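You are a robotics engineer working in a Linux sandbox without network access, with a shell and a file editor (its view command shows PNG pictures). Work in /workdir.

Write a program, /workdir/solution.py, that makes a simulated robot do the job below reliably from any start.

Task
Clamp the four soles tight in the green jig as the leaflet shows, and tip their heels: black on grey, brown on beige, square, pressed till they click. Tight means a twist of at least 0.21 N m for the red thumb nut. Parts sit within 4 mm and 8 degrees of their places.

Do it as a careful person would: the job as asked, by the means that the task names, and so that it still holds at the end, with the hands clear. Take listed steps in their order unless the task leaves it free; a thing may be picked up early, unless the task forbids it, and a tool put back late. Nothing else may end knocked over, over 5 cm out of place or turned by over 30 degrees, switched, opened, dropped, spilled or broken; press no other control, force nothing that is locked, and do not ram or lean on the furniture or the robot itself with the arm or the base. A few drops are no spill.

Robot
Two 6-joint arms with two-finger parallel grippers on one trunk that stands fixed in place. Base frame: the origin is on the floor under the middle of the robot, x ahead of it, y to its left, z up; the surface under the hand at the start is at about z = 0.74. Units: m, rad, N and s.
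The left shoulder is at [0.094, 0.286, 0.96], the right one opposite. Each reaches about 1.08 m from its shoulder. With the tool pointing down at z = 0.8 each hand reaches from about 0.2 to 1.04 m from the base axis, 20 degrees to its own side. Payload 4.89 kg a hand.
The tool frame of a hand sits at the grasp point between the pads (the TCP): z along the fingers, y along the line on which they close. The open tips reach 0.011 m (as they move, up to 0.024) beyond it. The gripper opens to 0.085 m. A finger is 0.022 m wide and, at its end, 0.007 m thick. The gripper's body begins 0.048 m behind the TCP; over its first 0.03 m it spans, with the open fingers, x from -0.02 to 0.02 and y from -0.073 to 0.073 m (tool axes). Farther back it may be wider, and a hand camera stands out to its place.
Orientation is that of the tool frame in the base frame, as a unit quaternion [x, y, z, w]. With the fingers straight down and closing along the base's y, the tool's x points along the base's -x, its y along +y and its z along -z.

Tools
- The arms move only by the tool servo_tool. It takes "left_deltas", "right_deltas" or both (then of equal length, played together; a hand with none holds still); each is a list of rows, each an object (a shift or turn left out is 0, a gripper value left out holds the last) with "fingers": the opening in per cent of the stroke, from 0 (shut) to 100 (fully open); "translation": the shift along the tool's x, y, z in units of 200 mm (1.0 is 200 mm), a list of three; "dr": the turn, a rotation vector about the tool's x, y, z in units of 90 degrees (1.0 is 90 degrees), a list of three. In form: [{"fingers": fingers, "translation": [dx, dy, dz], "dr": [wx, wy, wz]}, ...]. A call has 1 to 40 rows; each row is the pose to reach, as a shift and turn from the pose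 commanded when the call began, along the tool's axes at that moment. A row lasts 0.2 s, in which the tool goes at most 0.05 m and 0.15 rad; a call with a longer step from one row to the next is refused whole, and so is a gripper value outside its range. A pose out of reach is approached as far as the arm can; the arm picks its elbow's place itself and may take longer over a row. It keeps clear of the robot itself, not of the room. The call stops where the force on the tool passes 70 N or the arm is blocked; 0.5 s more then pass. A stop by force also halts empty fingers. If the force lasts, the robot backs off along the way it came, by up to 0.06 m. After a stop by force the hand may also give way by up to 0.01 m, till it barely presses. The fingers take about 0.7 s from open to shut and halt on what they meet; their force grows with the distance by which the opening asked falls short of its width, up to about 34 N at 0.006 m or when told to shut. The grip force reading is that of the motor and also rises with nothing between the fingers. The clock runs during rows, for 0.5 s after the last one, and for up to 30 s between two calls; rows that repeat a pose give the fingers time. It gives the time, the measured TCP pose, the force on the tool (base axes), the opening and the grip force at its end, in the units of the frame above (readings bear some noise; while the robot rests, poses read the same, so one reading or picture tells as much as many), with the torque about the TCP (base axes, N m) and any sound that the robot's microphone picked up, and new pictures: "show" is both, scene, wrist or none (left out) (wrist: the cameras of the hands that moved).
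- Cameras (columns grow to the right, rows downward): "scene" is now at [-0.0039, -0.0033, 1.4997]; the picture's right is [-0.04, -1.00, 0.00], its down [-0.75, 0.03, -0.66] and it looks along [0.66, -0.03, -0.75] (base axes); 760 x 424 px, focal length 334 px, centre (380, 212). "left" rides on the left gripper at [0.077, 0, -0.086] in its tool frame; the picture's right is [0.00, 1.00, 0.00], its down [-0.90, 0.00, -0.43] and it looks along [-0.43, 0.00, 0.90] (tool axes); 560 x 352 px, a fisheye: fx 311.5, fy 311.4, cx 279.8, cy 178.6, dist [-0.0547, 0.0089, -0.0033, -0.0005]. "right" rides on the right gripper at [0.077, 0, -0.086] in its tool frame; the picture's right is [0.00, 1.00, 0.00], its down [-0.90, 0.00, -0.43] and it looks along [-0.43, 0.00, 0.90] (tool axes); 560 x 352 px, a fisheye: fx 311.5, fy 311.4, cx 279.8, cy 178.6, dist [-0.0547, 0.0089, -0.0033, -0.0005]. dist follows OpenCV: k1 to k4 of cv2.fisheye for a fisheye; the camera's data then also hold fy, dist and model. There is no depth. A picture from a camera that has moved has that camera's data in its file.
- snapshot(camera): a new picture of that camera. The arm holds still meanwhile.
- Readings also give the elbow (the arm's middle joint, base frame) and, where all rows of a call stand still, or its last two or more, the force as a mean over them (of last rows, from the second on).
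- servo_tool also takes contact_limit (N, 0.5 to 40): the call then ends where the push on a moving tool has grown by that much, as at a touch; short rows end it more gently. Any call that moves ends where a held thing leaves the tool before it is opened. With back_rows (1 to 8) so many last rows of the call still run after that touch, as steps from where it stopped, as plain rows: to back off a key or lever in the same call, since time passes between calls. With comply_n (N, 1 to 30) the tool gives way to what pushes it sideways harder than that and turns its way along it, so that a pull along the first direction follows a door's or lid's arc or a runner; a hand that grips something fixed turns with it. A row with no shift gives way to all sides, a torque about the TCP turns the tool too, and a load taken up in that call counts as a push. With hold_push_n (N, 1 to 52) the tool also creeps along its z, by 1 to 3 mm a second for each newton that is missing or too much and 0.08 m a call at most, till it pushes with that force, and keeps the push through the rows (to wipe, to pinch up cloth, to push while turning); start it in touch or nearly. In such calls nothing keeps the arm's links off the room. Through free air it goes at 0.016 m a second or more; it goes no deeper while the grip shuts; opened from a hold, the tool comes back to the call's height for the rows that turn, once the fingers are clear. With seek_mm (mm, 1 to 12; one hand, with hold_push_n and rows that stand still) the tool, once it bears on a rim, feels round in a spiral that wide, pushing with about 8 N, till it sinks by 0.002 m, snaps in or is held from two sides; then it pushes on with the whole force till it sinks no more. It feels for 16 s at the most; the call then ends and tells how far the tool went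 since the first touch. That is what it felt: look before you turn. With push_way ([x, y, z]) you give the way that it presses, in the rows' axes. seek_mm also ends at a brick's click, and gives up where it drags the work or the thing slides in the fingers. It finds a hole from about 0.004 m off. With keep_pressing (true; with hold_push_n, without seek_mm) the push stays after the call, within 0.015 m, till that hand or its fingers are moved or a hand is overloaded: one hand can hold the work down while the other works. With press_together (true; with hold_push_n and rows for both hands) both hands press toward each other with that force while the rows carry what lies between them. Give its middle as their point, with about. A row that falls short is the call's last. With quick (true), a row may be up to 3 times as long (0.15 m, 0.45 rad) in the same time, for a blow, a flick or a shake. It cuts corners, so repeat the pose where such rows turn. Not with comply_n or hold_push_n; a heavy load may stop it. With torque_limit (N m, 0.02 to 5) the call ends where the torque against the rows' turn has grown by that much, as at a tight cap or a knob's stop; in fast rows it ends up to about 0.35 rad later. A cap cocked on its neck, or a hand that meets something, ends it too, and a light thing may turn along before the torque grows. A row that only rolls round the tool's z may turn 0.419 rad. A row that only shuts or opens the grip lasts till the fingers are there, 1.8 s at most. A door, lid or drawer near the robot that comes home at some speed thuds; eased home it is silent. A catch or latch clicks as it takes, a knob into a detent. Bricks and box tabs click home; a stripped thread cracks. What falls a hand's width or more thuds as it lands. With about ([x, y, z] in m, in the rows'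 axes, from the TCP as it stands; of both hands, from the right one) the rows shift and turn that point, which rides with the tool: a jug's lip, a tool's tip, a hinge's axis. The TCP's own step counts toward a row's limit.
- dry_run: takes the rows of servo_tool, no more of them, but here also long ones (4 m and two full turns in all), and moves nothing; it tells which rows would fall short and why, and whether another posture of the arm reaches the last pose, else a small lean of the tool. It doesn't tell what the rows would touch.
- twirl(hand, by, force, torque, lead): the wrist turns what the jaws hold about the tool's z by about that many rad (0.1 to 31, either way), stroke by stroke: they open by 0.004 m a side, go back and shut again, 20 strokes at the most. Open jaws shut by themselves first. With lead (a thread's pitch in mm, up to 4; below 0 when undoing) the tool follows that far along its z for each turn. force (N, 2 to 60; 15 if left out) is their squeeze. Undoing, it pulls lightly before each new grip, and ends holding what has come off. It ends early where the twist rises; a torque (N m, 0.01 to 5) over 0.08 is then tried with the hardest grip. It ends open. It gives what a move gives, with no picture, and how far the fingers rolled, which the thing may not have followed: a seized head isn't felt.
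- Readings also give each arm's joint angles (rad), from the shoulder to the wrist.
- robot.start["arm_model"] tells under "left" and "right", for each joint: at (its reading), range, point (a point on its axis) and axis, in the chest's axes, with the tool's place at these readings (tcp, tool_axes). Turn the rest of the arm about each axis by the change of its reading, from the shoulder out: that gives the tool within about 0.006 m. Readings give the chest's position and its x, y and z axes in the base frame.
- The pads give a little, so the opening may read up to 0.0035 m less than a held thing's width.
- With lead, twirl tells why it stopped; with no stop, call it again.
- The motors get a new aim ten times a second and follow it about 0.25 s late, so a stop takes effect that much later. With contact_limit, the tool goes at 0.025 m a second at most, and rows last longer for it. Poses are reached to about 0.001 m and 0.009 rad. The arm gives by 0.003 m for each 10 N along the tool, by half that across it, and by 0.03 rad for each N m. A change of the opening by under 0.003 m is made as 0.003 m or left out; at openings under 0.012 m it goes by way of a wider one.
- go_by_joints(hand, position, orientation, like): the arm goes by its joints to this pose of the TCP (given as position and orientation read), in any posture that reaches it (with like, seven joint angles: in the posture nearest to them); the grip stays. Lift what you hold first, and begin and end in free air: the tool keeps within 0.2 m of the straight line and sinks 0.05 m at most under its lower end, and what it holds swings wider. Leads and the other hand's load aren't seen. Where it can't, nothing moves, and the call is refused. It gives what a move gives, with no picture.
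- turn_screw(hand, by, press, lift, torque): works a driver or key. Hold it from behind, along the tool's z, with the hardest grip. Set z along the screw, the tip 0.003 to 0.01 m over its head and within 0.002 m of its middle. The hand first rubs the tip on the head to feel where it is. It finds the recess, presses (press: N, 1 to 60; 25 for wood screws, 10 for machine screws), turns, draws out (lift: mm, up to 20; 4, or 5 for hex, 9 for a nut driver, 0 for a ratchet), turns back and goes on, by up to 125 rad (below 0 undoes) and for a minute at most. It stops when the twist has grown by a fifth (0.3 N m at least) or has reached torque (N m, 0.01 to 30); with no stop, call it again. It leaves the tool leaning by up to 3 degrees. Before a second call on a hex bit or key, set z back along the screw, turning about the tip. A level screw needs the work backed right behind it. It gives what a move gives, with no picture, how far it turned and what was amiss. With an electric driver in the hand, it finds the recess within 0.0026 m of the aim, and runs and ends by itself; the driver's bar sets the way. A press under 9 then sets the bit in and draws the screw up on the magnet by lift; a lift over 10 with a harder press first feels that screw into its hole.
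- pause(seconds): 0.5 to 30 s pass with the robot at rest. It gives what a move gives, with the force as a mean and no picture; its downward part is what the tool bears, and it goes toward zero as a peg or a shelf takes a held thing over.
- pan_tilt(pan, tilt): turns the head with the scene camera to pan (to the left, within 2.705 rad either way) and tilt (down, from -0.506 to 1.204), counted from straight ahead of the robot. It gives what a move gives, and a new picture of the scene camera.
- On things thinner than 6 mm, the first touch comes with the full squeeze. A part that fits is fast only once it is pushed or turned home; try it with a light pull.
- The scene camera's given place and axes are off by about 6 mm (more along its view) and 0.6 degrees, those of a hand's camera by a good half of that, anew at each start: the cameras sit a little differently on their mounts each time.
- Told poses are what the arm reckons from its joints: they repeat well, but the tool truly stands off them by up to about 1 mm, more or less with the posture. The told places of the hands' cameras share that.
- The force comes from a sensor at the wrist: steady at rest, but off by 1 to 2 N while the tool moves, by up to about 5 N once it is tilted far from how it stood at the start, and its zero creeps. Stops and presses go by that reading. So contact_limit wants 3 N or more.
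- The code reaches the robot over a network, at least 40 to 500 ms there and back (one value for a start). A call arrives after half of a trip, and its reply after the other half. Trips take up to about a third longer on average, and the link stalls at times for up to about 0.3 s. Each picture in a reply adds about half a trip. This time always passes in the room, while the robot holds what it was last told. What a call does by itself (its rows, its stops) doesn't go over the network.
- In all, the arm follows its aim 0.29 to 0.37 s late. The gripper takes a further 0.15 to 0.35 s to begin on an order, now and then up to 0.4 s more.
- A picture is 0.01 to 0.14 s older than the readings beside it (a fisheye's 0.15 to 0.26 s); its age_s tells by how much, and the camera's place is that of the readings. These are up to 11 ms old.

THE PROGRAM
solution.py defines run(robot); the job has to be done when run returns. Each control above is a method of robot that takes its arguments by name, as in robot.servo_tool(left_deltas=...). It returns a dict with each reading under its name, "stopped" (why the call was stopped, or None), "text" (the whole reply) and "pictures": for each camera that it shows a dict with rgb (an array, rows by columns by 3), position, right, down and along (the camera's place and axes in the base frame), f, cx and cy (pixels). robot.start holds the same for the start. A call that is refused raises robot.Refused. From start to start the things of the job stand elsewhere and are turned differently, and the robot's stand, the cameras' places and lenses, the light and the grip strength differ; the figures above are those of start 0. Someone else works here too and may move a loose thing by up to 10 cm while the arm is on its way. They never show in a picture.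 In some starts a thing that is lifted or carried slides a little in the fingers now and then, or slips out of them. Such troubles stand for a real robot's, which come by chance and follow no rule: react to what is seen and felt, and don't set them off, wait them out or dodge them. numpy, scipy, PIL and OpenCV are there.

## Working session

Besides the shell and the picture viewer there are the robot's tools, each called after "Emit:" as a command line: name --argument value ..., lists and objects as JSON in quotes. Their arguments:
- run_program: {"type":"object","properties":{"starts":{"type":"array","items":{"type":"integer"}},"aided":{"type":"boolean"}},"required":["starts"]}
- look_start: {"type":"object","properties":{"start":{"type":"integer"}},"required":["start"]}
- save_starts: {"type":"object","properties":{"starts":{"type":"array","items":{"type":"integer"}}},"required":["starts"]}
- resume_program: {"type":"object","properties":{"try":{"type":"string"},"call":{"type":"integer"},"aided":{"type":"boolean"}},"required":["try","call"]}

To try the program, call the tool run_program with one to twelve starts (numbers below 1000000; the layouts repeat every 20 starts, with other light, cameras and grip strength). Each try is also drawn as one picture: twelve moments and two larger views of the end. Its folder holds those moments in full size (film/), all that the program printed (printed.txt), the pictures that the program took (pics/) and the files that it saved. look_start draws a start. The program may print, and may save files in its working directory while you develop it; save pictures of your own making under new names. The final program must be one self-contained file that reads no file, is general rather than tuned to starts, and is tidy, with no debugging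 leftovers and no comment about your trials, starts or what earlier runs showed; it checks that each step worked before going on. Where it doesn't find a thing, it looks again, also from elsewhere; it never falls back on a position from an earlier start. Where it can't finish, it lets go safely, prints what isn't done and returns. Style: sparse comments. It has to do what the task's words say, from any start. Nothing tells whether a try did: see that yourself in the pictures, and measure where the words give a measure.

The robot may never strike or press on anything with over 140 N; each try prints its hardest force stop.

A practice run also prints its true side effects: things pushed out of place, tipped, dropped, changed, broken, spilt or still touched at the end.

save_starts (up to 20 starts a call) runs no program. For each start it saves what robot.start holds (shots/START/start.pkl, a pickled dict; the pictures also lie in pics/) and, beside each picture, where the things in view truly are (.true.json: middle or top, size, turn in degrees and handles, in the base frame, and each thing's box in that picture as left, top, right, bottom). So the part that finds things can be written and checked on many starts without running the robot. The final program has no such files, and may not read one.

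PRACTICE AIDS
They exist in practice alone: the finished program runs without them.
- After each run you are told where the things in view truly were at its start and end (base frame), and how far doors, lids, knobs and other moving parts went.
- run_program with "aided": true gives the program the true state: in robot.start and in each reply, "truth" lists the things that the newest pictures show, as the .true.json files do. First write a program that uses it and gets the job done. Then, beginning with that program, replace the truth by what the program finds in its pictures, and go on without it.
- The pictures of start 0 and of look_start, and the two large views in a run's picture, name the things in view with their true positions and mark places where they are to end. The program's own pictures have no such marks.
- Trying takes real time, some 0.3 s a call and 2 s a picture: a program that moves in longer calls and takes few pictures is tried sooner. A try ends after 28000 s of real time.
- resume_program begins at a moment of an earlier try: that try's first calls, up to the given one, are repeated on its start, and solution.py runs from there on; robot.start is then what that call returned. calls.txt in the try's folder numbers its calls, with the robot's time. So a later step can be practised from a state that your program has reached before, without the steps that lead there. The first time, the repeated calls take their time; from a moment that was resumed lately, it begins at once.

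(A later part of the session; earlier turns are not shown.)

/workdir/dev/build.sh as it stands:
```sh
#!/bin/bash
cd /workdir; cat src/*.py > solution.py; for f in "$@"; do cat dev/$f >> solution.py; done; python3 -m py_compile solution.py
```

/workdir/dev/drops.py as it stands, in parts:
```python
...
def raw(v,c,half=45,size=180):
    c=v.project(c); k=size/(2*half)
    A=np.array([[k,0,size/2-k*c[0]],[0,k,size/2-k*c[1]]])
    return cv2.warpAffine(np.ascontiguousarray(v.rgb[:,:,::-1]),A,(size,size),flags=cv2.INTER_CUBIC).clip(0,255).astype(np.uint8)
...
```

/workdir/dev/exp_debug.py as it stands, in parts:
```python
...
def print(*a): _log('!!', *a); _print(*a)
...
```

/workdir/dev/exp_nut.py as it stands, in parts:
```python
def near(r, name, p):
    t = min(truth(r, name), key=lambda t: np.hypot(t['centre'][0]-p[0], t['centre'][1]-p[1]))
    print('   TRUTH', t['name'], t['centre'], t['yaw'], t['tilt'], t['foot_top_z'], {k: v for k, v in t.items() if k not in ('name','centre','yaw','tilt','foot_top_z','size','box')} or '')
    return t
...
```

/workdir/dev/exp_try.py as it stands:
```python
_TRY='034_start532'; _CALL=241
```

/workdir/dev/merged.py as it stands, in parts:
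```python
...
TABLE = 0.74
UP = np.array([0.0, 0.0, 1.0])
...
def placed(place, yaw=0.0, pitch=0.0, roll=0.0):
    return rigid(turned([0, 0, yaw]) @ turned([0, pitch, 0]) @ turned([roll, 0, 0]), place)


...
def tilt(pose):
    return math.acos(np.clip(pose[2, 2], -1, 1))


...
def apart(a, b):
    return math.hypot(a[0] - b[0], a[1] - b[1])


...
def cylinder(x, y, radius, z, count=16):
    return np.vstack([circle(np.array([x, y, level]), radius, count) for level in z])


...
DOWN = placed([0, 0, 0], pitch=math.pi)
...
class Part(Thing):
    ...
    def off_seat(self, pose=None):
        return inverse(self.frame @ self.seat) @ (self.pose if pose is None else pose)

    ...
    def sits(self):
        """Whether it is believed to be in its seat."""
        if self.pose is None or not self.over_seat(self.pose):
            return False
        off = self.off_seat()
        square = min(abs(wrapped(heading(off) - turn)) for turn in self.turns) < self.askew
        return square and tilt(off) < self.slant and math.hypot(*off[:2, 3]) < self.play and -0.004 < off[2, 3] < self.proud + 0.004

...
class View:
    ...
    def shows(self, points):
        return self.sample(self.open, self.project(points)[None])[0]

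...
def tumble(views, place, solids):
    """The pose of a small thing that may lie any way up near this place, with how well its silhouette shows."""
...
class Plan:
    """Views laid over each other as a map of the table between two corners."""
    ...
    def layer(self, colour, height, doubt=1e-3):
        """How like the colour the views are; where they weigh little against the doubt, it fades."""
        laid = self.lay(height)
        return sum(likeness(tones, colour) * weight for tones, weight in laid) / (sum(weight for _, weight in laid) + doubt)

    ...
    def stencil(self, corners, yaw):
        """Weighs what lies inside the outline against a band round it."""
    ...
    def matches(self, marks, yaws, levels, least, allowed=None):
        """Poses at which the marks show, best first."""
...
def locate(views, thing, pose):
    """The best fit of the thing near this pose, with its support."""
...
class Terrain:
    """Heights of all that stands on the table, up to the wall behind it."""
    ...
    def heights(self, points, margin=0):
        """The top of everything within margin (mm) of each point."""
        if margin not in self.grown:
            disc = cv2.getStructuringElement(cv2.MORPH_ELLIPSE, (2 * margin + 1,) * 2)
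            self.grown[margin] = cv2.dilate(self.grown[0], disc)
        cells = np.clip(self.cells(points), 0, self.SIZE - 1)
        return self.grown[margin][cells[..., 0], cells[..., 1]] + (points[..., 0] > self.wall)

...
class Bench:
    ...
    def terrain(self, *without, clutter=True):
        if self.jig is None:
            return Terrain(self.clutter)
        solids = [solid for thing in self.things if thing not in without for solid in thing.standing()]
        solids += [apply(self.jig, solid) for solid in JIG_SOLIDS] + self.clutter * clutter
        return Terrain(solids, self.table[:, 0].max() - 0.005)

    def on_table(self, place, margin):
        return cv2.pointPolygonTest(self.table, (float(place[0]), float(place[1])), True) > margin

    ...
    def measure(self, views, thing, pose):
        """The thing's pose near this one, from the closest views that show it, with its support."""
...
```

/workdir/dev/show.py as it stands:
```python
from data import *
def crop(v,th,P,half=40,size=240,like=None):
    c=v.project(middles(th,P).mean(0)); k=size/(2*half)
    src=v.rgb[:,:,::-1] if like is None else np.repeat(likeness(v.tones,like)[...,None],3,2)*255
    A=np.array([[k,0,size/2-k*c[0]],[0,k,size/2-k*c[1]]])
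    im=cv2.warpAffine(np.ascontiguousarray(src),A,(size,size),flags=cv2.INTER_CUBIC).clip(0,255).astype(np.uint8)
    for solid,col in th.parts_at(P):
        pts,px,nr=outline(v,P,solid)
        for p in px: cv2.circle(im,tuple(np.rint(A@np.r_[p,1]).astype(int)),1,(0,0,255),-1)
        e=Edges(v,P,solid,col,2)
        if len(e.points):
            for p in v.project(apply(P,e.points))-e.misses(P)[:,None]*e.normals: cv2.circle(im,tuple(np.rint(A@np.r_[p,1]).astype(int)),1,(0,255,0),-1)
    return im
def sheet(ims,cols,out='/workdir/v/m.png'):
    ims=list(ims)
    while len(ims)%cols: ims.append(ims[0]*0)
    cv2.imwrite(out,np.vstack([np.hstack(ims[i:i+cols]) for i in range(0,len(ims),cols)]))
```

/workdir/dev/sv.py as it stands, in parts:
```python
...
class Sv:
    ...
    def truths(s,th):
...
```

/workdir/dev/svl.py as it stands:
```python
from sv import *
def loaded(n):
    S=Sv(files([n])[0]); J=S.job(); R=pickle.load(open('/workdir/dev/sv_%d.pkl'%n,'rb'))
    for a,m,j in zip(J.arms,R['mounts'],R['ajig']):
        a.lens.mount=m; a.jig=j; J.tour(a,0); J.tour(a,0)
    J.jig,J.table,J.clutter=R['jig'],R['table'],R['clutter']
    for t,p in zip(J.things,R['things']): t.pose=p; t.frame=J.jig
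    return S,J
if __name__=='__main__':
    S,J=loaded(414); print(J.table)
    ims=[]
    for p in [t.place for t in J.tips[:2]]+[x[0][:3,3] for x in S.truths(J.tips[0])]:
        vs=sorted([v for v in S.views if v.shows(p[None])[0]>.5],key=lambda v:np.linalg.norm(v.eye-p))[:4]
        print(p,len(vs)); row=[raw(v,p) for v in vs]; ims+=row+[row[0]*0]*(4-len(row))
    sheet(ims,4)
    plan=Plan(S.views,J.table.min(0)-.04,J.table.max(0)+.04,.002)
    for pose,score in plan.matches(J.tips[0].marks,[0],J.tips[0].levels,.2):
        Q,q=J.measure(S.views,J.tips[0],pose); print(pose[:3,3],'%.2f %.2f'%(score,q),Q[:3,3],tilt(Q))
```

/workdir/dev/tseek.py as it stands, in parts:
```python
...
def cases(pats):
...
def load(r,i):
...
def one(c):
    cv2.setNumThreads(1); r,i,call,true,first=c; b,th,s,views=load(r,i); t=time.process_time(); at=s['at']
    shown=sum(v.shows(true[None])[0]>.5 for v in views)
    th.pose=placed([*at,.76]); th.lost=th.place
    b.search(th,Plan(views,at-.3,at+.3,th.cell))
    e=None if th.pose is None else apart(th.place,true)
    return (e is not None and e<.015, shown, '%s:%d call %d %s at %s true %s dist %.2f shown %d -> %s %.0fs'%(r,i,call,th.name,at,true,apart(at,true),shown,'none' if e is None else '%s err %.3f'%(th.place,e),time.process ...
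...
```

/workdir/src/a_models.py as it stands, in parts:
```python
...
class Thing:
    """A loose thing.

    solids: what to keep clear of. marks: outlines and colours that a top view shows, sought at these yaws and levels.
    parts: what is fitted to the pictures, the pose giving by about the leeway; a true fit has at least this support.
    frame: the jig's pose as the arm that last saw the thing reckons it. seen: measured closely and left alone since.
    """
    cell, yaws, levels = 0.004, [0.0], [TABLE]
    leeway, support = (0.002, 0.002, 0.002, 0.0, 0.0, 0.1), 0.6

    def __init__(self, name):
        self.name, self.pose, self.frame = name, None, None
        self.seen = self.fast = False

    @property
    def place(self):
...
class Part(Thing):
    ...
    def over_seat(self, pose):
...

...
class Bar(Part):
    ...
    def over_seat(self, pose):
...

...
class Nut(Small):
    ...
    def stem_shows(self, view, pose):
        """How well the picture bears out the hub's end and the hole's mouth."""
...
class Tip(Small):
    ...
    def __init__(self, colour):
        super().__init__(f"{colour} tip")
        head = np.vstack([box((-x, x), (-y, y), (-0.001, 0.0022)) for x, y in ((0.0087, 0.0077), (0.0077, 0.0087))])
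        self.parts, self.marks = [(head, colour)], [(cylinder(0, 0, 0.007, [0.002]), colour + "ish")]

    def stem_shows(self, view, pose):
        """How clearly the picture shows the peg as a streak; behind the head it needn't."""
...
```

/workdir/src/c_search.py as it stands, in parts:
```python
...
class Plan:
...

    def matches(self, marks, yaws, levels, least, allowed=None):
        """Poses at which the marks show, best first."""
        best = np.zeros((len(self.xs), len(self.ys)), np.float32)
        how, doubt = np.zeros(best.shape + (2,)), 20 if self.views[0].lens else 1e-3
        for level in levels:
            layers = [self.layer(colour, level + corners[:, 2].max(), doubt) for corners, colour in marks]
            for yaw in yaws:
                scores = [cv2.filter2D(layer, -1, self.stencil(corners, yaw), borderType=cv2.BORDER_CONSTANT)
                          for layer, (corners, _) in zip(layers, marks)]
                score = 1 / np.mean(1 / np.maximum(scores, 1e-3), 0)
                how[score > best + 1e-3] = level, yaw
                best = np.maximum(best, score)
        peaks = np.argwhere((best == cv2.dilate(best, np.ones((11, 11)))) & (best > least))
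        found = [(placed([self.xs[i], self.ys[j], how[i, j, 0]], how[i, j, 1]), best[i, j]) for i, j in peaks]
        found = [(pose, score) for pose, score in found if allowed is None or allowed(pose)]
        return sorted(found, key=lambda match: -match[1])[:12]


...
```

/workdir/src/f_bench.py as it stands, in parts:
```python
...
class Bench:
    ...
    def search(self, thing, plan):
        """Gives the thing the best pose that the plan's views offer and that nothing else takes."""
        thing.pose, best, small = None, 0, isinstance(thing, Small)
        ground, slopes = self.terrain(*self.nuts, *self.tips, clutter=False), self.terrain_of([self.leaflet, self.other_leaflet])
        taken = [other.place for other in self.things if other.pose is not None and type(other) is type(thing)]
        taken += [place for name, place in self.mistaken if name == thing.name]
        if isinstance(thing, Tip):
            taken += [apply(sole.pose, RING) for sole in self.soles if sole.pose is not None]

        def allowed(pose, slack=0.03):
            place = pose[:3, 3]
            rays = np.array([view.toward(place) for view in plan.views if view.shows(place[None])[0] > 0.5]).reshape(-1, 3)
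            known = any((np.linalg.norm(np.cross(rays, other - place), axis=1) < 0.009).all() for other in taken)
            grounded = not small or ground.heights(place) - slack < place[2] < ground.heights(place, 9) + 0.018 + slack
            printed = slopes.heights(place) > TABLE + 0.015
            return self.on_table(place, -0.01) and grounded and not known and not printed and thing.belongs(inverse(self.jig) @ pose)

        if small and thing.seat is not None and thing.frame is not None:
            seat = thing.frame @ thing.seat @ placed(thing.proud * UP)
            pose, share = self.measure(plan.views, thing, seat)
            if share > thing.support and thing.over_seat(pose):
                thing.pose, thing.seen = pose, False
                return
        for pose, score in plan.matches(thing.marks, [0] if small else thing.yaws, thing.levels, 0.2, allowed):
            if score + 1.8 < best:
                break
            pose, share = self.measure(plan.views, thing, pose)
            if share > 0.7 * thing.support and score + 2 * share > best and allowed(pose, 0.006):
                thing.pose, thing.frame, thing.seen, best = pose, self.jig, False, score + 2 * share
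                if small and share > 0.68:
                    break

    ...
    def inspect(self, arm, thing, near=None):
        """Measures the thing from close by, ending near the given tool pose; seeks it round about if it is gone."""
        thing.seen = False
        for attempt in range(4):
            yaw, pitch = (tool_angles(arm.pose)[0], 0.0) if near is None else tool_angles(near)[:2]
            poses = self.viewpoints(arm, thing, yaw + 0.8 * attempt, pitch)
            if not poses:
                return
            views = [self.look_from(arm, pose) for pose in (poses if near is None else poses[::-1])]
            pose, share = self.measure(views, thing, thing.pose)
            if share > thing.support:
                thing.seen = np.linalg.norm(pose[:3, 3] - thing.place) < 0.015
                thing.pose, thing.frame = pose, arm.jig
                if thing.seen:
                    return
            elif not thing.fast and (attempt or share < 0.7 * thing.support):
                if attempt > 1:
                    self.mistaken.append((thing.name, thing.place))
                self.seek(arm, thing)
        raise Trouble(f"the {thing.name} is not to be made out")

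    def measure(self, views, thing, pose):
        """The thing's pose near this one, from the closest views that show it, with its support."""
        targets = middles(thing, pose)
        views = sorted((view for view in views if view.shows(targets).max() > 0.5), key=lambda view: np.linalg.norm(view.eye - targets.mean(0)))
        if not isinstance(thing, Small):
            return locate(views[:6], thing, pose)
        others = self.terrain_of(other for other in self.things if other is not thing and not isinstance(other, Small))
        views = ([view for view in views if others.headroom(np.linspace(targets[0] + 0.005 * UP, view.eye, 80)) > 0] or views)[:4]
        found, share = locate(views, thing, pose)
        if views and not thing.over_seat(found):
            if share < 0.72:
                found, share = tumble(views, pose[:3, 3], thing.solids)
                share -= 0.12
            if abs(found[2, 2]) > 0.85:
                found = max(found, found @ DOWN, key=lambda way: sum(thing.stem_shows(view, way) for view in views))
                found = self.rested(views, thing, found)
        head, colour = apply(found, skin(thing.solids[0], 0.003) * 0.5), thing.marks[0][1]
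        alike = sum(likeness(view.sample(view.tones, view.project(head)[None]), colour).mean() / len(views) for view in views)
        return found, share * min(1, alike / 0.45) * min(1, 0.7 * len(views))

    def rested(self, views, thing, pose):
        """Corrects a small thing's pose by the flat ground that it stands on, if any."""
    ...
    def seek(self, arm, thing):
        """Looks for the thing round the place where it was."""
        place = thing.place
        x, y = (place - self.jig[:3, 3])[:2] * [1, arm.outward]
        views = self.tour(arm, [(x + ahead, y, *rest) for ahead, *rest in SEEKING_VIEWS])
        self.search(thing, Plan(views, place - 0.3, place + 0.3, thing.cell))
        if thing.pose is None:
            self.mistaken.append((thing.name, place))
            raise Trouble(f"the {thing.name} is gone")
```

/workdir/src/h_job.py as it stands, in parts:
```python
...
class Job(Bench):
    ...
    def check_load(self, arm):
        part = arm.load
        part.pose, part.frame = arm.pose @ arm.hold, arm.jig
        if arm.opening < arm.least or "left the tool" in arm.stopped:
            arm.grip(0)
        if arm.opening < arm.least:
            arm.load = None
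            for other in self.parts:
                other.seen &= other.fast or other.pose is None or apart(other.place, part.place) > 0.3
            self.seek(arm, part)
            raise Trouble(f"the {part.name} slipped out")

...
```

```bash
cd /workdir/dev && cat > /tmp/c.py <<'EOF'
import sys; sys.path.insert(0,'/workdir/dev')
from tseek import *
ims=[]
for r,i,true in (('042_start591',3,[.54,.34,.749]),('042_start585',4,[.724,.147,.803]),('042_start571',2,[.824,.242,.795])):
    b,th,s,views=load(r,i); at=s['at']; true=np.array(true)
    plan=Plan(views,at-.3,at+.3,th.cell)
    print(r)
    for pose,score in plan.matches(th.marks,[0],th.levels,.12):
        Q,q=b.measure(views,th,pose); print('  ',pose[:3,3],'%.2f %.2f'%(score,q),Q[:3,3],'tilt %.0f'%np.degrees(tilt(Q)),'<<<' if apart(true,pose[:3,3])<.02 else '')
    Q,q=b.measure(views,th,placed(true)); print('  at true',q,Q[:3,3],np.degrees(tilt(Q)))
    ims+=[raw(v,true) for v in views]+[cv2.resize(views[0].rgb.astype(np.uint8),raw(views[0],true).shape[1::-1])]
sheet(ims,4)
EOF
export OMP_NUM_THREADS=1 OPENBLAS_NUM_THREADS=1; python3 /tmp/c.py; grep -n "def raw" -A8 drops.py
```

```text
042_start591
   [0.735 0.266 0.78 ] 0.55 0.31 [0.737 0.272 0.787] tilt 99 
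   [0.747 0.266 0.767] 0.53 0.30 [0.749 0.267 0.768] tilt 61 
   [0.623 0.584 0.78 ] 0.52 0.00 [0.618 0.578 0.778] tilt 148 
   [0.735 0.228 0.78 ] 0.49 0.05 [0.727 0.213 0.794] tilt 138 
   [0.633 0.598 0.767] 0.49 0.00 [0.633 0.596 0.76 ] tilt 147 
   [0.651 0.622 0.744] 0.49 0.51 [0.65  0.624 0.745] tilt 180 
   [0.735 0.176 0.78 ] 0.48 0.41 [0.739 0.177 0.78 ] tilt 44 
   [0.349 0.236 0.78 ] 0.48 0.00 [0.359 0.224 0.787] tilt 109 
   [0.733 0.136 0.78 ] 0.47 0.27 [0.736 0.129 0.782] tilt 43 
   [0.747 0.172 0.767] 0.46 0.41 [0.749 0.171 0.767] tilt 42 
   [0.745 0.128 0.767] 0.46 0.24 [0.747 0.12  0.771] tilt 42 
   [0.633 0.622 0.755] 0.45 0.00 [0.635 0.613 0.747] tilt 147 
  at true 0.70692754 [0.534 0.339 0.749] 90.0
042_start585
   [0.908 0.06  0.767] 0.60 0.44 [0.911 0.062 0.761] tilt 9 
   [ 0.886 -0.048  0.78 ] 0.59 0.04 [ 0.894 -0.044  0.787] tilt 135 
   [ 0.886 -0.024  0.78 ] 0.59 0.04 [ 0.894 -0.028  0.786] tilt 126 
   [ 0.92  -0.034  0.767] 0.58 0.44 [ 0.93  -0.03   0.775] tilt 13 
   [ 0.91  -0.056  0.78 ] 0.57 0.03 [ 0.905 -0.049  0.774] tilt 135 
   [0.732 0.136 0.755] 0.56 0.41 [0.73  0.137 0.753] tilt 152 <<<
   [0.728 0.256 0.78 ] 0.53 0.36 [0.725 0.249 0.772] tilt 52 
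   [0.728 0.226 0.78 ] 0.51 0.45 [0.727 0.226 0.764] tilt 60 
   [ 0.866 -0.022  0.767] 0.51 0.42 [ 0.874 -0.02   0.761] tilt 9 
   [1.016 0.248 0.755] 0.47 0.44 [1.024 0.238 0.761] tilt 9 
   [0.98  0.228 0.78 ] 0.47 0.46 [0.988 0.232 0.79 ] tilt 2 
   [1.016 0.202 0.744] 0.46 0.49 [1.018 0.201 0.752] tilt 70 
  at true 0.373514033007999 [0.728 0.148 0.803] 0.0
042_start571
   [1.014 0.043 0.767] 0.54 0.37 [1.005 0.05  0.759] tilt 32 
   [1.002 0.053 0.78 ] 0.53 0.42 [0.994 0.058 0.77 ] tilt 90 
   [1.008 0.071 0.78 ] 0.53 0.41 [1.011 0.068 0.774] tilt 42 
   [1.026 0.035 0.755] 0.51 0.42 [1.031 0.033 0.747] tilt 61 
   [0.84  0.143 0.744] 0.50 0.57 [0.832 0.136 0.754] tilt 5 
   [1.02  0.065 0.767] 0.50 0.41 [1.011 0.073 0.76 ] tilt 63 
   [0.878 0.271 0.744] 0.44 0.69 [0.88  0.269 0.747] tilt 56 
   [0.84  0.243 0.744] 0.44 0.45 [0.831 0.252 0.756] tilt 133 <<<
   [0.83  0.255 0.755] 0.43 0.53 [0.829 0.257 0.761] tilt 58 <<<
   [0.784 0.225 0.755] 0.42 0.40 [0.779 0.223 0.75 ] tilt 90 
   [1.088 0.299 0.78 ] 0.42 0.37 [1.088 0.299 0.787] tilt 80 
   [0.988 0.085 0.78 ] 0.42 0.42 [0.996 0.077 0.79 ] tilt 16 
  at true 0.601962618046301 [0.824 0.242 0.793] 0.0
17:def raw(v,c,half=45,size=180):
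18-    c=v.project(c); k=size/(2*half)
19-    A=np.array([[k,0,size/2-k*c[0]],[0,k,size/2-k*c[1]]])
20-    return cv2.warpAffine(np.ascontiguousarray(v.rgb[:,:,::-1]),A,(size,size),flags=cv2.INTER_CUBIC).clip(0,255).astype(np.uint8)
21-if __name__=='__main__':
22-    ims=[]
23-    for i,r in enumerate(recs()):
24-        if not r['near']: continue
25-        row=[raw(view(r['start'],s),np.array(r['truth']['centre'])) for s in r['near']]
```

View /workdir/v/m.png

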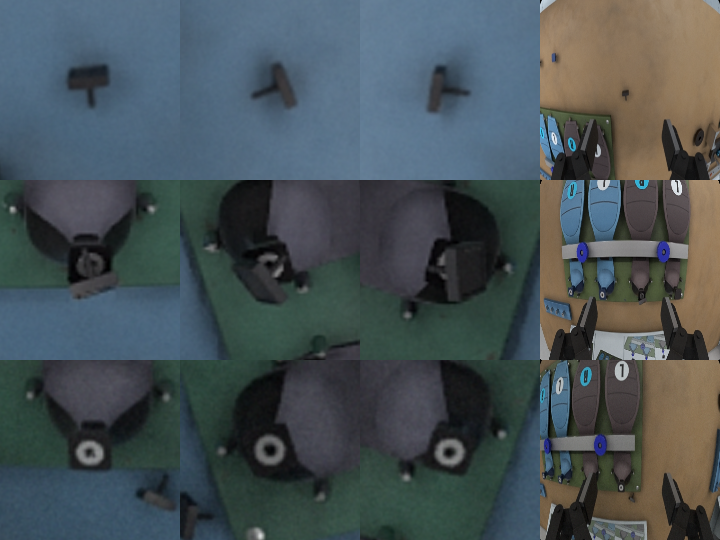

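```bash
cd /workdir/dev && cat > /tmp/c.py <<'EOF'
import sys; sys.path.insert(0,'/workdir/dev')
from tseek import *
import show
def cand(c):
    cv2.setNumThreads(1); r,i,call,true,first=c; b,th,s,views=load(r,i); at=s['at']
    if not isinstance(th,Tip): return None
    plan=Plan(views,at-.3,at+.3,th.cell); out=[]
    ground=b.terrain(*b.nuts,*b.tips,clutter=False)
    for rad,w in ((.007,0),(.005,0),(.004,0),(.007,.3),(.005,.3),(.005,.5)):
        best=np.zeros((len(plan.xs),len(plan.ys)),np.float32); lev=best*0
        for level in th.levels:
            C=cylinder(0,0,rad,[.002]); K=plan.stencil(C,0)
            sc=cv2.filter2D(plan.layer(th.marks[0][1],level+.002,20),-1,K)
            if w:
                K2=np.maximum(-plan.stencil(cylinder(0,0,.014,[.002]),0),0)/.7
                sc=sc*(1-w+2*w*cv2.filter2D(plan.layer('table',level+.002,20)+plan.layer('jig',level+.002,20),-1,K2))
            lev[sc>best]=level; best=np.maximum(best,sc)
        pk=np.argwhere((best==cv2.dilate(best,np.ones((11,11))))&(best>.1))
        L=[(best[a,c_],np.array([plan.xs[a],plan.ys[c_],lev[a,c_]])) for a,c_ in pk]
        L=[(sc,p) for sc,p in L if b.on_table(p,-.01) and ground.heights(p)-.03<p[2]<ground.heights(p,9)+.048]
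        row=[]
        for k in (0,1.):
            L.sort(key=lambda x:-(x[0]-k*apart(x[1],at))); rk=[j for j,(sc,p) in enumerate(L) if apart(p,true)<.016]
            row.append(rk[0] if rk else 99)
        out.append((row,L[rk[0]][0] if rk else 0))
    return '%s:%d %s'%(r,i,th.name[:5]),out
if __name__=='__main__':
    cs=[c for c in cases(['030*','033*','034*','039*','040*','042*']) if c[4]]
    with mp.Pool(2) as p: R=[x for x in p.map(cand,cs,1) if x]
    for n,o in R:
        if max(max(x[0]) for x in o)>2: print(n,'  '.join('%2d/%2d %.2f'%(*x[0],x[1]) for x in o))
    print(len(R))
EOF
export OMP_NUM_THREADS=1 OPENBLAS_NUM_THREADS=1; time python3 /tmp/c.py
cat > /tmp/d.py <<'EOF'
import sys; sys.path.insert(0,'/workdir/dev')
from tseek import *
ims=[]
for r,i in (('042_start585',4),('042_start571',2),('040_start565',2),('042_start598',2)):
    b,th,s,views=load(r,i); seat=th.frame@th.seat@placed(th.proud*UP)
    Q,q=tumble(views,seat[:3,3],th.solids); print(r,'tumble',q,th.off_seat(Q)[:3,3],np.degrees(tilt(Q)))
    Q2,q=locate(views,th,seat); print('   locate',q,th.off_seat(Q2)[:3,3],np.degrees(tilt(Q2)))
    ims+=[crop(v,th,Q,30,240) for v in views]
sheet(ims,6)
EOF
python3 /tmp/d.py
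```

```text
030_start507:0 black  3/ 0 0.54   0/ 0 0.62   0/ 0 0.67   0/ 0 0.69   0/ 0 0.79   0/ 0 0.90
040_start565:6 brown  0/ 0 0.59   0/ 0 0.60   0/ 0 0.59   0/ 0 0.41   1/ 0 0.42   5/ 4 0.30
040_start565:7 brown  3/ 2 0.50   0/ 0 0.58   0/ 0 0.61   1/ 1 0.62   0/ 0 0.71   0/ 0 0.80
042_start585:4 black  2/ 0 0.56   4/ 0 0.55  10/ 2 0.48   1/ 0 0.53   1/ 0 0.53   1/ 0 0.51
042_start591:3 black 12/ 1 0.42   4/ 0 0.51   1/ 0 0.57   0/ 0 0.53   0/ 0 0.65   0/ 0 0.75
55
042_start585 tumble 0.7083295 [0.004 0.002 0.005] 56.214140803663696
   locate 0.4295444511565655 [0.002 0.    0.003] 26.9170323347584
042_start571 tumble 0.68984056 [ 0.001  0.    -0.005] 22.01192765413072
   locate 0.7310728229723676 [ 0.001 -0.    -0.007] 0.0
040_start565 tumble 0.6537168 [ 0.    -0.001 -0.007] 25.694468098920066
   locate 0.7022038666623072 [ 0.001 -0.    -0.007] 0.0
042_start598 tumble 0.6784068 [ 0.001  0.    -0.006] 22.015357406188947
   locate 0.6660915232416145 [ 0.001 -0.    -0.006] 0.0
real	0m56.046s
user	1m44.578s
sys	0m1.175s
```

View /workdir/v/m.png

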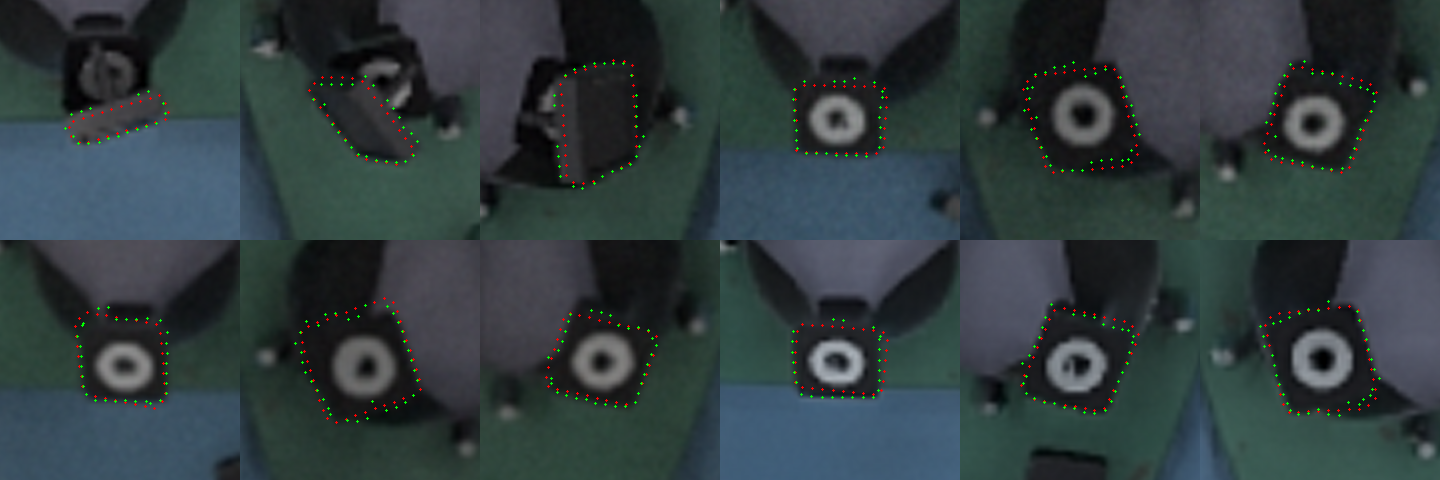

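```bash
cd /workdir && python3 - <<'EOF'
import sys; sys.path.insert(0,'/workdir/dev'); from ed import *
sub('a_models.py','''    frame: the jig's pose as the arm that last saw the thing reckons it. seen: measured closely and left alone since.
''','''    frame: the jig's pose as the arm that last saw the thing reckons it. seen: measured closely and left alone since.
    last: the last place where it surely was.
''')
sub('a_models.py','''        self.name, self.pose, self.frame = name, None, None
''','''        self.name, self.pose, self.frame, self.last = name, None, None, None
''')
sub('a_models.py','cylinder(0, 0, 0.007, [0.002]), colour + "ish")','cylinder(0, 0, 0.005, [0.002]), colour + "ish")')
sub('c_search.py','''    def matches(self, marks, yaws, levels, least, allowed=None):
        """Poses at which the marks show, best first."""
''','''    def matches(self, marks, yaws, levels, least, allowed=None, near=None):
        """Poses at which the marks show, best first; those near the given place count more."""
''')
sub('c_search.py','''        peaks = np.argwhere((best == cv2.dilate(best, np.ones((11, 11)))) & (best > least))
''','''        peaks = np.argwhere((best == cv2.dilate(best, np.ones((11, 11)))) & (best > least))
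        if near is not None:
            best += np.maximum(0.35 - np.hypot(self.xs[:, None] - near[0], self.ys - near[1]), 0)
''')
sub('f_bench.py','''            if share > thing.support and thing.over_seat(pose):
''','''            if share > thing.support and apart(pose[:3, 3], seat[:3, 3]) < 0.012:
''')
sub('f_bench.py','''thing.levels, 0.2, allowed):
''','''thing.levels, 0.2, allowed, thing.last):
''')
sub('f_bench.py','''            if share > 0.7 * thing.support and score + 2 * share > best and allowed(pose, 0.006):
''','''            enough = thing.support * (1.15 if clutter.heights(pose[:3, 3], 9) > TABLE + 0.001 else 0.7)
            if share > enough and score + 2 * share > best and allowed(pose, 0.006):
''')
sub('f_bench.py','''        taken = [other.place for other in self.things if other.pose''','''        clutter = Terrain(self.clutter if small and thing.last is not None else [])
        taken = [other.place for other in self.things if other.pose''')
sub('f_bench.py','''                if thing.seen:
                    return
''','''                if thing.seen:
                    thing.last = thing.place
                    return
''')
sub('f_bench.py','''        if views and not thing.over_seat(found):
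            if share < 0.72:
                found, share = tumble(views, pose[:3, 3], thing.solids)
                share -= 0.12
            if abs(found[2, 2]) > 0.85:
                found = max(found, found @ DOWN, key=lambda way: sum(thing.stem_shows(view, way) for view in views))
                found = self.rested(views, thing, found)
''','''        seated = thing.over_seat(found)
        if views and share < (thing.support if seated else 0.72):
            toppled, clearness = tumble(views, pose[:3, 3], thing.solids)
            if not seated or abs(toppled[2, 2]) < 0.8:
                found, share = toppled, clearness - 0.12
        if views and not seated and abs(found[2, 2]) > 0.85:
            found = max(found, found @ DOWN, key=lambda way: sum(thing.stem_shows(view, way) for view in views))
            found = self.rested(views, thing, found)
        if thing.over_seat(found) and thing.off_seat(found)[2, 3] < -0.004:
            return found, 0.0
''')
sub('f_bench.py','''        """Looks for the thing round the place where it was."""
        place = thing.place
''','''        """Looks for the thing round the place where it was."""
        believed = thing.place
        place = thing.last = believed if thing.last is None else thing.last
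''')
sub('f_bench.py','''            self.mistaken.append((thing.name, place))
            raise''','''            self.mistaken.append((thing.name, believed))
            raise''')
sub('h_job.py','''        part.pose, part.frame = arm.pose @ arm.hold, arm.jig
''','''        part.pose, part.frame = arm.pose @ arm.hold, arm.jig
        part.last = part.place
''')
EOF
sed -i 's/th.lost=th.place/th.last=th.place/' dev/tseek.py; dev/build.sh; cd dev;  export OMP_NUM_THREADS=1 OPENBLAS_NUM_THREADS=1; time python3 tseek.py '030*' '033*' '034*' '039*' '040*' '042*'; time python3 sv.py
```

```text
93
040_start566:2 call 220 red nut at [0.745 0.428] true [0.757 0.235 0.749] dist 0.19 shown 1 -> none 1s
040_start579:2 call 263 red nut at [0.747 0.099] true [0.816 0.437 0.755] dist 0.35 shown 1 -> none 0s
042_start585:2 call 256 red nut at [0.699 0.011] true [0.878 0.364 0.749] dist 0.40 shown 0 -> none 1s
found 90 of 93 ; shown 92
400 46s brown tip at [ 0.9  -0.27  0.76] (jig [ 0.25 -0.27]) off 2.6 mm tilt 28 (true 0)
401 43s 
402 48s leaflet at [ 0.84 -0.15  0.74] (jig [ 0.19 -0.  ]) off 6.3 mm tilt 0 (true 0)
403 50s red nut at [0.95 0.24 0.76] (jig [0.29 0.29]) off 7.2 mm tilt 0 (true 0)
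404 46s brown tip at [ 0.67 -0.39  0.75] (jig [-0.09 -0.44]) off 1.6 mm tilt 20 (true 0)
405 44s 
406 37s 
407 38s 
408 49s brown tip at [0.78 0.56 0.74] (jig [0.07 0.51]) off 911.1 mm tilt 57 (true 0)
409 39s black tip at [ 0.84 -0.19  0.75] (jig [ 0.18 -0.14]) off 13.2 mm tilt 20 (true 130)
410 33s black tip at [ 0.87 -0.39  0.76] (jig [ 0.22 -0.34]) off 6.3 mm tilt 22 (true 0)
411 41s leaflet at [0.94 0.1  0.74] (jig [0.19 0.  ]) off 8.0 mm tilt 0 (true 0)
      black tip at [ 0.99 -0.24  0.76] (jig [ 0.23 -0.34]) off 2.0 mm tilt 21 (true 0)
412 72s leaflet at [0.94 0.13 0.74] (jig [ 0.18 -0.02]) off 10.2 mm tilt 0 (true 0)
      red nut at [0.97 0.45 0.75] (jig [0.21 0.3 ]) off 7.1 mm tilt 180 (true 0)
      red nut at [0.73 0.6  0.75] (jig [-0.03  0.45]) off 1.5 mm tilt 55 (true 0)
      black tip at [0.81 0.07 0.77] (jig [ 0.05 -0.08]) off 0.4 mm tilt 18 (true 0)
      brown tip at [ 0.95 -0.1   0.75] (jig [ 0.2  -0.25]) off 1.0 mm tilt 16 (true 0)
413 54s black tip at [ 0.84 -0.06  0.77] (jig [ 0.13 -0.11]) off 4.5 mm tilt 0 (true 0)
414 38s 
415 37s brown tip at [ 0.9  -0.53  0.76] (jig [ 0.24 -0.38]) off 7.8 mm tilt 0 (true 0)
416 39s 
417 48s 
418 33s 
419 33s leaflet at [ 0.89 -0.04  0.74] (jig [0.18 0.01]) off 6.0 mm tilt 0 (true 0)
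real	1m9.106s
user	2m10.617s
sys	0m2.297s

real	7m24.271s
user	14m22.327s
sys	0m6.860s
```

```bash
cd /workdir/dev && cat > /tmp/e.py <<'EOF'
import sys; sys.path.insert(0,'/workdir/dev')
from svl import *
np.set_printoptions(precision=3,suppress=True,linewidth=200)
S,J=loaded(408); th=J.tips[3]; print([t.place for t in J.tips],[x[0][:3,3] for x in S.truths(th)])
plan=Plan(S.views,J.table.min(0)-.04,J.table.max(0)+.04,.002)
for rad in (.007,.005):
    print(rad)
    for pose,score in plan.matches([(cylinder(0,0,rad,[.002]),'brownish')],[0],th.levels,.2,lambda p:J.on_table(p[:3,3],0) and J.terrain(*J.tips,*J.nuts,clutter=False).heights(p[:3,3])<.77):
        Q,q=J.measure(S.views,th,pose); print('  ',pose[:3,3],'%.2f %.2f'%(score,q),Q[:3,3],'%.0f'%np.degrees(tilt(Q)))
ims=[]
for p in [x[0][:3,3] for x in S.truths(th)]+[np.array([.78,.56,.745])]:
    vs=sorted([v for v in S.views if v.shows(p[None])[0]>.5],key=lambda v:np.linalg.norm(v.eye-p))[:4]
    row=[raw(v,p) for v in vs]; ims+=row+[row[0]*0]*(4-len(row))
sheet(ims,4)
EOF
export OMP_NUM_THREADS=1 OPENBLAS_NUM_THREADS=1; python3 /tmp/e.py
```

```text
[array([ 0.924, -0.306,  0.754]), array([ 0.815, -0.149,  0.754]), array([ 0.881, -0.346,  0.754]), array([0.776, 0.558, 0.741])] [array([ 0.881, -0.347,  0.754]), array([ 0.921, -0.356,  0.754])]
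0.007
   [ 0.92  -0.354  0.755] 0.78 0.88 [ 0.921 -0.355  0.754] 0
   [ 0.88  -0.346  0.755] 0.74 0.87 [ 0.881 -0.346  0.754] 0
   [ 0.788 -0.326  0.755] 0.55 0.56 [ 0.792 -0.322  0.749] 60
   [ 0.786 -0.35   0.755] 0.50 0.50 [ 0.788 -0.352  0.755] 54
   [0.766 0.468 0.744] 0.50 0.52 [0.772 0.47  0.751] 46
   [0.824 0.566 0.78 ] 0.40 0.22 [0.83  0.552 0.772] 56
   [0.762 0.57  0.767] 0.34 0.35 [0.757 0.574 0.773] 31
   [0.766 0.498 0.744] 0.32 0.49 [0.771 0.492 0.755] 138
   [0.708 0.568 0.767] 0.29 0.08 [0.699 0.57  0.773] 147
   [ 0.842 -0.19   0.744] 0.23 0.25 [ 0.843 -0.195  0.751] 9
   [0.778 0.556 0.744] 0.23 0.46 [0.777 0.558 0.741] 58
   [ 0.84  -0.222  0.78 ] 0.22 0.13 [ 0.844 -0.218  0.788] 81
0.005
   [ 0.914 -0.354  0.78 ] 0.68 0.63 [ 0.914 -0.354  0.776] 30
   [ 0.882 -0.344  0.755] 0.64 0.87 [ 0.881 -0.346  0.754] 0
   [ 0.788 -0.326  0.755] 0.54 0.56 [ 0.792 -0.322  0.749] 60
   [0.766 0.468 0.755] 0.50 0.49 [0.771 0.47  0.751] 42
   [ 0.786 -0.35   0.755] 0.50 0.50 [ 0.788 -0.352  0.755] 54
   [0.762 0.57  0.767] 0.40 0.35 [0.757 0.574 0.773] 31
   [0.768 0.498 0.744] 0.40 0.49 [0.771 0.492 0.755] 138
   [0.824 0.566 0.78 ] 0.39 0.22 [0.83  0.552 0.772] 56
   [0.708 0.57  0.767] 0.38 0.08 [0.699 0.57  0.773] 147
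   [0.808 0.566 0.78 ] 0.28 0.36 [0.814 0.57  0.772] 124
   [ 0.898 -0.048  0.78 ] 0.28 0.32 [ 0.902 -0.053  0.78 ] 161
   [0.778 0.558 0.744] 0.28 0.46 [0.776 0.558 0.741] 57
```

View /workdir/v/m.png

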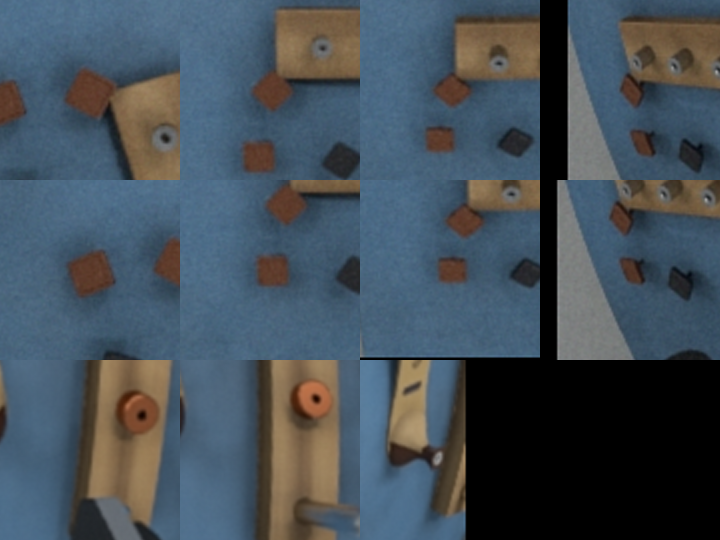

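```bash
cd /workdir && sed -i 's/cylinder(0, 0, 0.005, \[0.002\]), colour + "ish"/cylinder(0, 0, 0.007, [0.002]), colour + "ish"/' src/a_models.py && dev/build.sh; cd dev;  export OMP_NUM_THREADS=1 OPENBLAS_NUM_THREADS=1; python3 tseek.py '030*' '033*' '034*' '039*' '040*' '042*'; python3 sv.py 408 412 403; cat res.sh; grep -n "shut on\|wasn't caught" -B6 ../runs/042_start5{65,82}/log.txt | grep -v "servo_tool {} " | sed 's/  */ /g' | cut -c18-220
```

```text
93
040_start566:2 call 220 red nut at [0.745 0.428] true [0.757 0.235 0.749] dist 0.19 shown 1 -> none 1s
040_start579:2 call 263 red nut at [0.747 0.099] true [0.816 0.437 0.755] dist 0.35 shown 1 -> none 1s
042_start585:2 call 256 red nut at [0.699 0.011] true [0.878 0.364 0.749] dist 0.40 shown 0 -> none 1s
found 90 of 93 ; shown 92
403 40s red nut at [0.95 0.24 0.76] (jig [0.29 0.29]) off 7.2 mm tilt 0 (true 0)
408 45s 
412 73s leaflet at [0.94 0.13 0.74] (jig [ 0.18 -0.02]) off 10.2 mm tilt 0 (true 0)
      red nut at [0.97 0.45 0.75] (jig [0.21 0.3 ]) off 7.1 mm tilt 180 (true 0)
      red nut at [0.73 0.6  0.75] (jig [-0.03  0.45]) off 1.5 mm tilt 55 (true 0)
      black tip at [0.74 0.16 0.77] (jig [-0.02  0.01]) off 0.7 mm tilt 17 (true 0)
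      black tip at [0.81 0.07 0.77] (jig [ 0.05 -0.08]) off 0.4 mm tilt 18 (true 0)
      brown tip at [ 0.95 -0.1   0.75] (jig [ 0.2  -0.25]) off 0.6 mm tilt 16 (true 0)
#!/bin/bash
t=$1; c=$2; shift; shift; cd /workdir; echo "_TRY='$t'; _CALL=$c" > dev/exp_try.py; dev/build.sh exp_debug.py "$@" exp_try.py exp_resume.py
565/log.txt-126-[304 1295s] SEEK black tip [0.7238 0.2427 0.8356]
565/log.txt-127-[308 1310s] found [0.7326 0.2123 0.7606] tilt 52
565/log.txt-128-[308 1310s] !! Trying to set a black tip on the left grey sole: the black tip slipped out.
565/log.txt-129-[308 1310s] PUT black tip [0.7326 0.2123 0.7606] cpu 102
565/log.txt-130-[310 1327s] saw black tip q0.58 [0.7334 0.2127 0.7586] yaw -28 tilt 61.4 moved 2.2 TRUE err [ 0.5 -0.4 -2.3] yaw -4.3 tilt 56
565/log.txt-131-[310 1327s] take left [0.7415 0.2084 0.7924] [-0.49 0.3 0. ] 0.023 ROUGH -> [0.3662 0.2 0.7832] [0. 0.3 0. ] 0.023 False
565/log.txt:132:[317 1341s] shut on 0.0 [0.741 0.208 0.7925]
565/log.txt:133:[318 1343s] !! Trying to set a black tip on the left grey sole: the black tip wasn't caught.

582/log.txt-1-[22 97s] SURVEY jig [ 0.657 -0.1501] [('leaflet', [0.842, -0.15, 0.74]), ('other leaflet', [0.86, 0.662, 0.74]), ('tip holder', [0.805, -0.465, 0.74]), ('left grey sole', [0.648, 0.109, 0.7
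582/log.txt-2-[22 97s] PUT_ASIDE black tip [ 0.7269 -0.2757 0.7643] cpu 45
582/log.txt-3-[24 138s] saw black tip q0.77 [ 0.7266 -0.275 0.7662] yaw 25 tilt 0.0 moved 2.0 TRUE err [-0.4 0. 0.2] yaw -1.4 tilt 0
582/log.txt-4-[24 138s] take right [ 0.7262 -0.2741 0.7865] [-1.14 0.15 0. ] 0.028 -> [ 0.356 -0. 0.7745] [0. 0.15 0. ] 0.028 False
582/log.txt:5:[27 147s] shut on 0.0 [ 0.7262 -0.2743 0.7859]
582/log.txt:6:[28 149s] !! Trying to move the black tip aside: the black tip wasn't caught.

582/log.txt-118-[251 880s] saw clamp bar q0.90 [ 0.6577 -0.1495 0.7721] yaw 90 tilt 0.1 moved 0.1 seat [ 0.9 -0.8 -0.9] -0.3 TRUE err [-0.3 -0.5 -0.9] yaw -0.3 tilt 0
582/log.txt-119-[251 880s] PUT red nut [ 0.6579 -0.0546 0.7987] cpu 102
582/log.txt-120-[254 896s] saw red nut q0.91 [ 0.658 -0.0551 0.7989] yaw -10 tilt 0.0 moved 0.6 seat [1.1 0.2 6.1] -10.3 TRUE err [-0. -0.1 -1.4] yaw -0.0 tilt 0
582/log.txt-121-[254 896s] PUT red nut [ 0.6877 -0.1589 0.767 ] cpu 102
582/log.txt-122-[256 912s] saw red nut q0.75 [ 0.6865 -0.1589 0.7682] yaw 5 tilt 142.1 moved 1.7 TRUE err [0.5 3.2 5.8] yaw -0.0 tilt 53
582/log.txt-123-[256 912s] take right [ 0.6872 -0.1589 0.7894] [ 0.01 -0.15 -0. ] 0.037 -> [0.3741 0.1 0.7672] [ 0. -1.06 0. ] 0.044 False
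582/log.txt:124:[260 922s] shut on 0.0129 [ 0.6894 -0.1585 0.799 ]
582/log.txt:125:[261 924s] !! Trying to put the red nut in its place: the red nut wasn't caught.
```

```bash
cd /workdir && cat dev/exp_resume.py; sed -n '425,440p' runs/042_start585/calls.txt | cut -c1-120
```

```text
_run2 = run
def run(robot):
    start = robot.servo_tool(left_deltas=[{}], right_deltas=[{}], show='wrist')
    start['arm_model'] = robot.start.get('arm_model') or _pickle.load(open('/workdir/runs/%s/odd.pkl' % _TRY, 'rb'))['start']['arm_model']
    class R:
        Refused = robot.Refused
        def __getattr__(s, n): return getattr(robot, n)
    r = R(); r.start = start
    _run2(r)
_init = Job.__init__
def _restored(self, robot):
    _init(self, robot)
    d = _pickle.load(open('/workdir/runs/%s/odd.pkl' % _TRY, 'rb'))
    all_ = sorted(d['shots'] + d['seeks'], key=lambda s: (s.get('views') or s['far'])[-1]['call'])
    s = [s for s in all_ if (s.get('views') or s['far'])[-1]['call'] <= _CALL][-1]
    self.jig, self.table, self.clutter, self.rounds = s['jig'], s['table'], s['clutter'], 1
    for t, p, se, f in zip(self.things, s['things'], s['seats'], s['frames']):
        t.pose, t.frame = p, f
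        if se is not None: t.seat = se
    th = self.things[s['index']]
    if th.pose is None: th.pose, th.frame = placed(np.r_[s['at'], TABLE + .04], math.pi / 2), self.jig
    for t in self.parts: t.seen = t is not th and t.sits()
    for a in self.arms:
        a.jig = self.jig
        for x in all_:
            v = (x.get('views') or x['far'])[-1]
            if v['side'] == a.side: a.lens.mount = v['mount']
        a.picture()
Job.__init__ = _restored
425 1667.5 s servo_tool
426 1668.7 s servo_tool
427 1670.1 s servo_tool
428 1671.5 s servo_tool
429 1680.3 s servo_tool
430 1685.1 s servo_tool
431 1686.9 s servo_tool
432 1688.3 s servo_tool
433 1689.9 s servo_tool
434 1690.9 s servo_tool
435 1692.0 s servo_tool
436 1694.2 s servo_tool
437 1698.3 s servo_tool
438 1704.1 s servo_tool
439 1716.8 s servo_tool
440 1720.5 s servo_tool
```

```bash
cd /workdir && python3 - <<'EOF'
s=open('dev/exp_resume.py').read()
s=s.replace("    for a in self.arms:\n        a.jig","""    if isinstance(th, Tip) and all(n.sits() for n in self.nuts):
        for t in self.parts: t.fast = t.seen
        for n in self.nuts: n.twists = 2
    for a in self.arms:
        a.jig""")
open('dev/exp_resume.py','w').write(s)
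EOF
dev/res.sh 042_start585 438
```

```text
(no output)
```

Emit:
resume_program --try "042_start585" --call 438 --aided true

```text
start 585: the program ran to its end; ended at 2322 s after 164 calls; force stops 0; side effects: none; picture: runs/043_start585/film.png
truly, at the start (base frame, m): left grey sandal sole middle [0.618, 0.363, 0.763], turned -178.0 degrees; right grey sandal sole middle [0.595, -0.167, 0.763], turned 175.0 degrees; left beige sandal sole middle [0.548, 0.494, 0.763], turned -179.0 degrees; right beige sandal sole middle [0.606, -0.32, 0.763], turned 20.0 degrees; clamp bar middle [0.806, 0.138, 0.747], turned -91.0 degrees; red thumb nut middle [0.947, 0.37, 0.749], turned -80.0 degrees; red thumb nut middle [0.79, 0.407, 0.749], turned 94.0 degrees; black peg tip middle [0.605, -0.004, 0.76], turned -104.0 degrees; black peg tip middle [0.834, -0.154, 0.748], turned -100.0 degrees; brown peg tip middle [0.704, 0.012, 0.76], turned -128.0 degrees; brown peg tip middle [0.772, 0.008, 0.748], turned 123.0 degrees; water coupling middle [0.645, 0.625, 0.772], turned 90.0 degrees; copper sprue bush middle [0.7, 0.625, 0.762], turned -90.0 degrees; guide pillar middle [0.765, 0.625, 0.792], turned -90.0 degrees; seat core middle [0.55, 0.625, 0.748], turned -90.0 degrees; drilled holder middle [0.705, 0.625, 0.753], turned -90.0 degrees
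truly, at the end (base frame, m): left grey sandal sole middle [0.618, 0.243, 0.775], turned 180.0 degrees; right grey sandal sole middle [0.619, 0.146, 0.775], turned 180.0 degrees; left beige sandal sole middle [0.618, 0.054, 0.775], turned -180.0 degrees; right beige sandal sole middle [0.618, -0.043, 0.775], turned -180.0 degrees; clamp bar middle [0.657, 0.1, 0.773], turned -90.0 degrees; red thumb nut middle [0.658, 0.005, 0.789], turned -92.0 degrees; red thumb nut middle [0.658, 0.195, 0.789], turned -56.0 degrees; black peg tip middle [0.725, 0.147, 0.794], turned -89.0 degrees; black peg tip middle [0.723, 0.242, 0.794], turned -90.0 degrees; brown peg tip middle [0.723, 0.054, 0.794], turned -90.0 degrees; brown peg tip middle [0.723, -0.041, 0.794], turned 90.0 degrees; seat core middle [0.55, 0.625, 0.748], turned -90.0 degrees; cavity block middle [0.55, 0.702, 0.766], turned -90.0 degrees; water coupling middle [0.645, 0.625, 0.772], turned 90.0 degrees; brass thumb nut middle [0.53, 0.79, 0.749], turned 90.0 degrees; cavity block middle [0.65, 0.702, 0.766], turned 90.0 degrees
Trying to set a black tip on the right grey sole: the black tip is not to be made out.
Trying to set a black tip on the right grey sole: the black tip is gone.
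Trying to set a brown tip on the right beige sole: the brown tip slipped out.
The soles are clamped and the heels are tipped.
```

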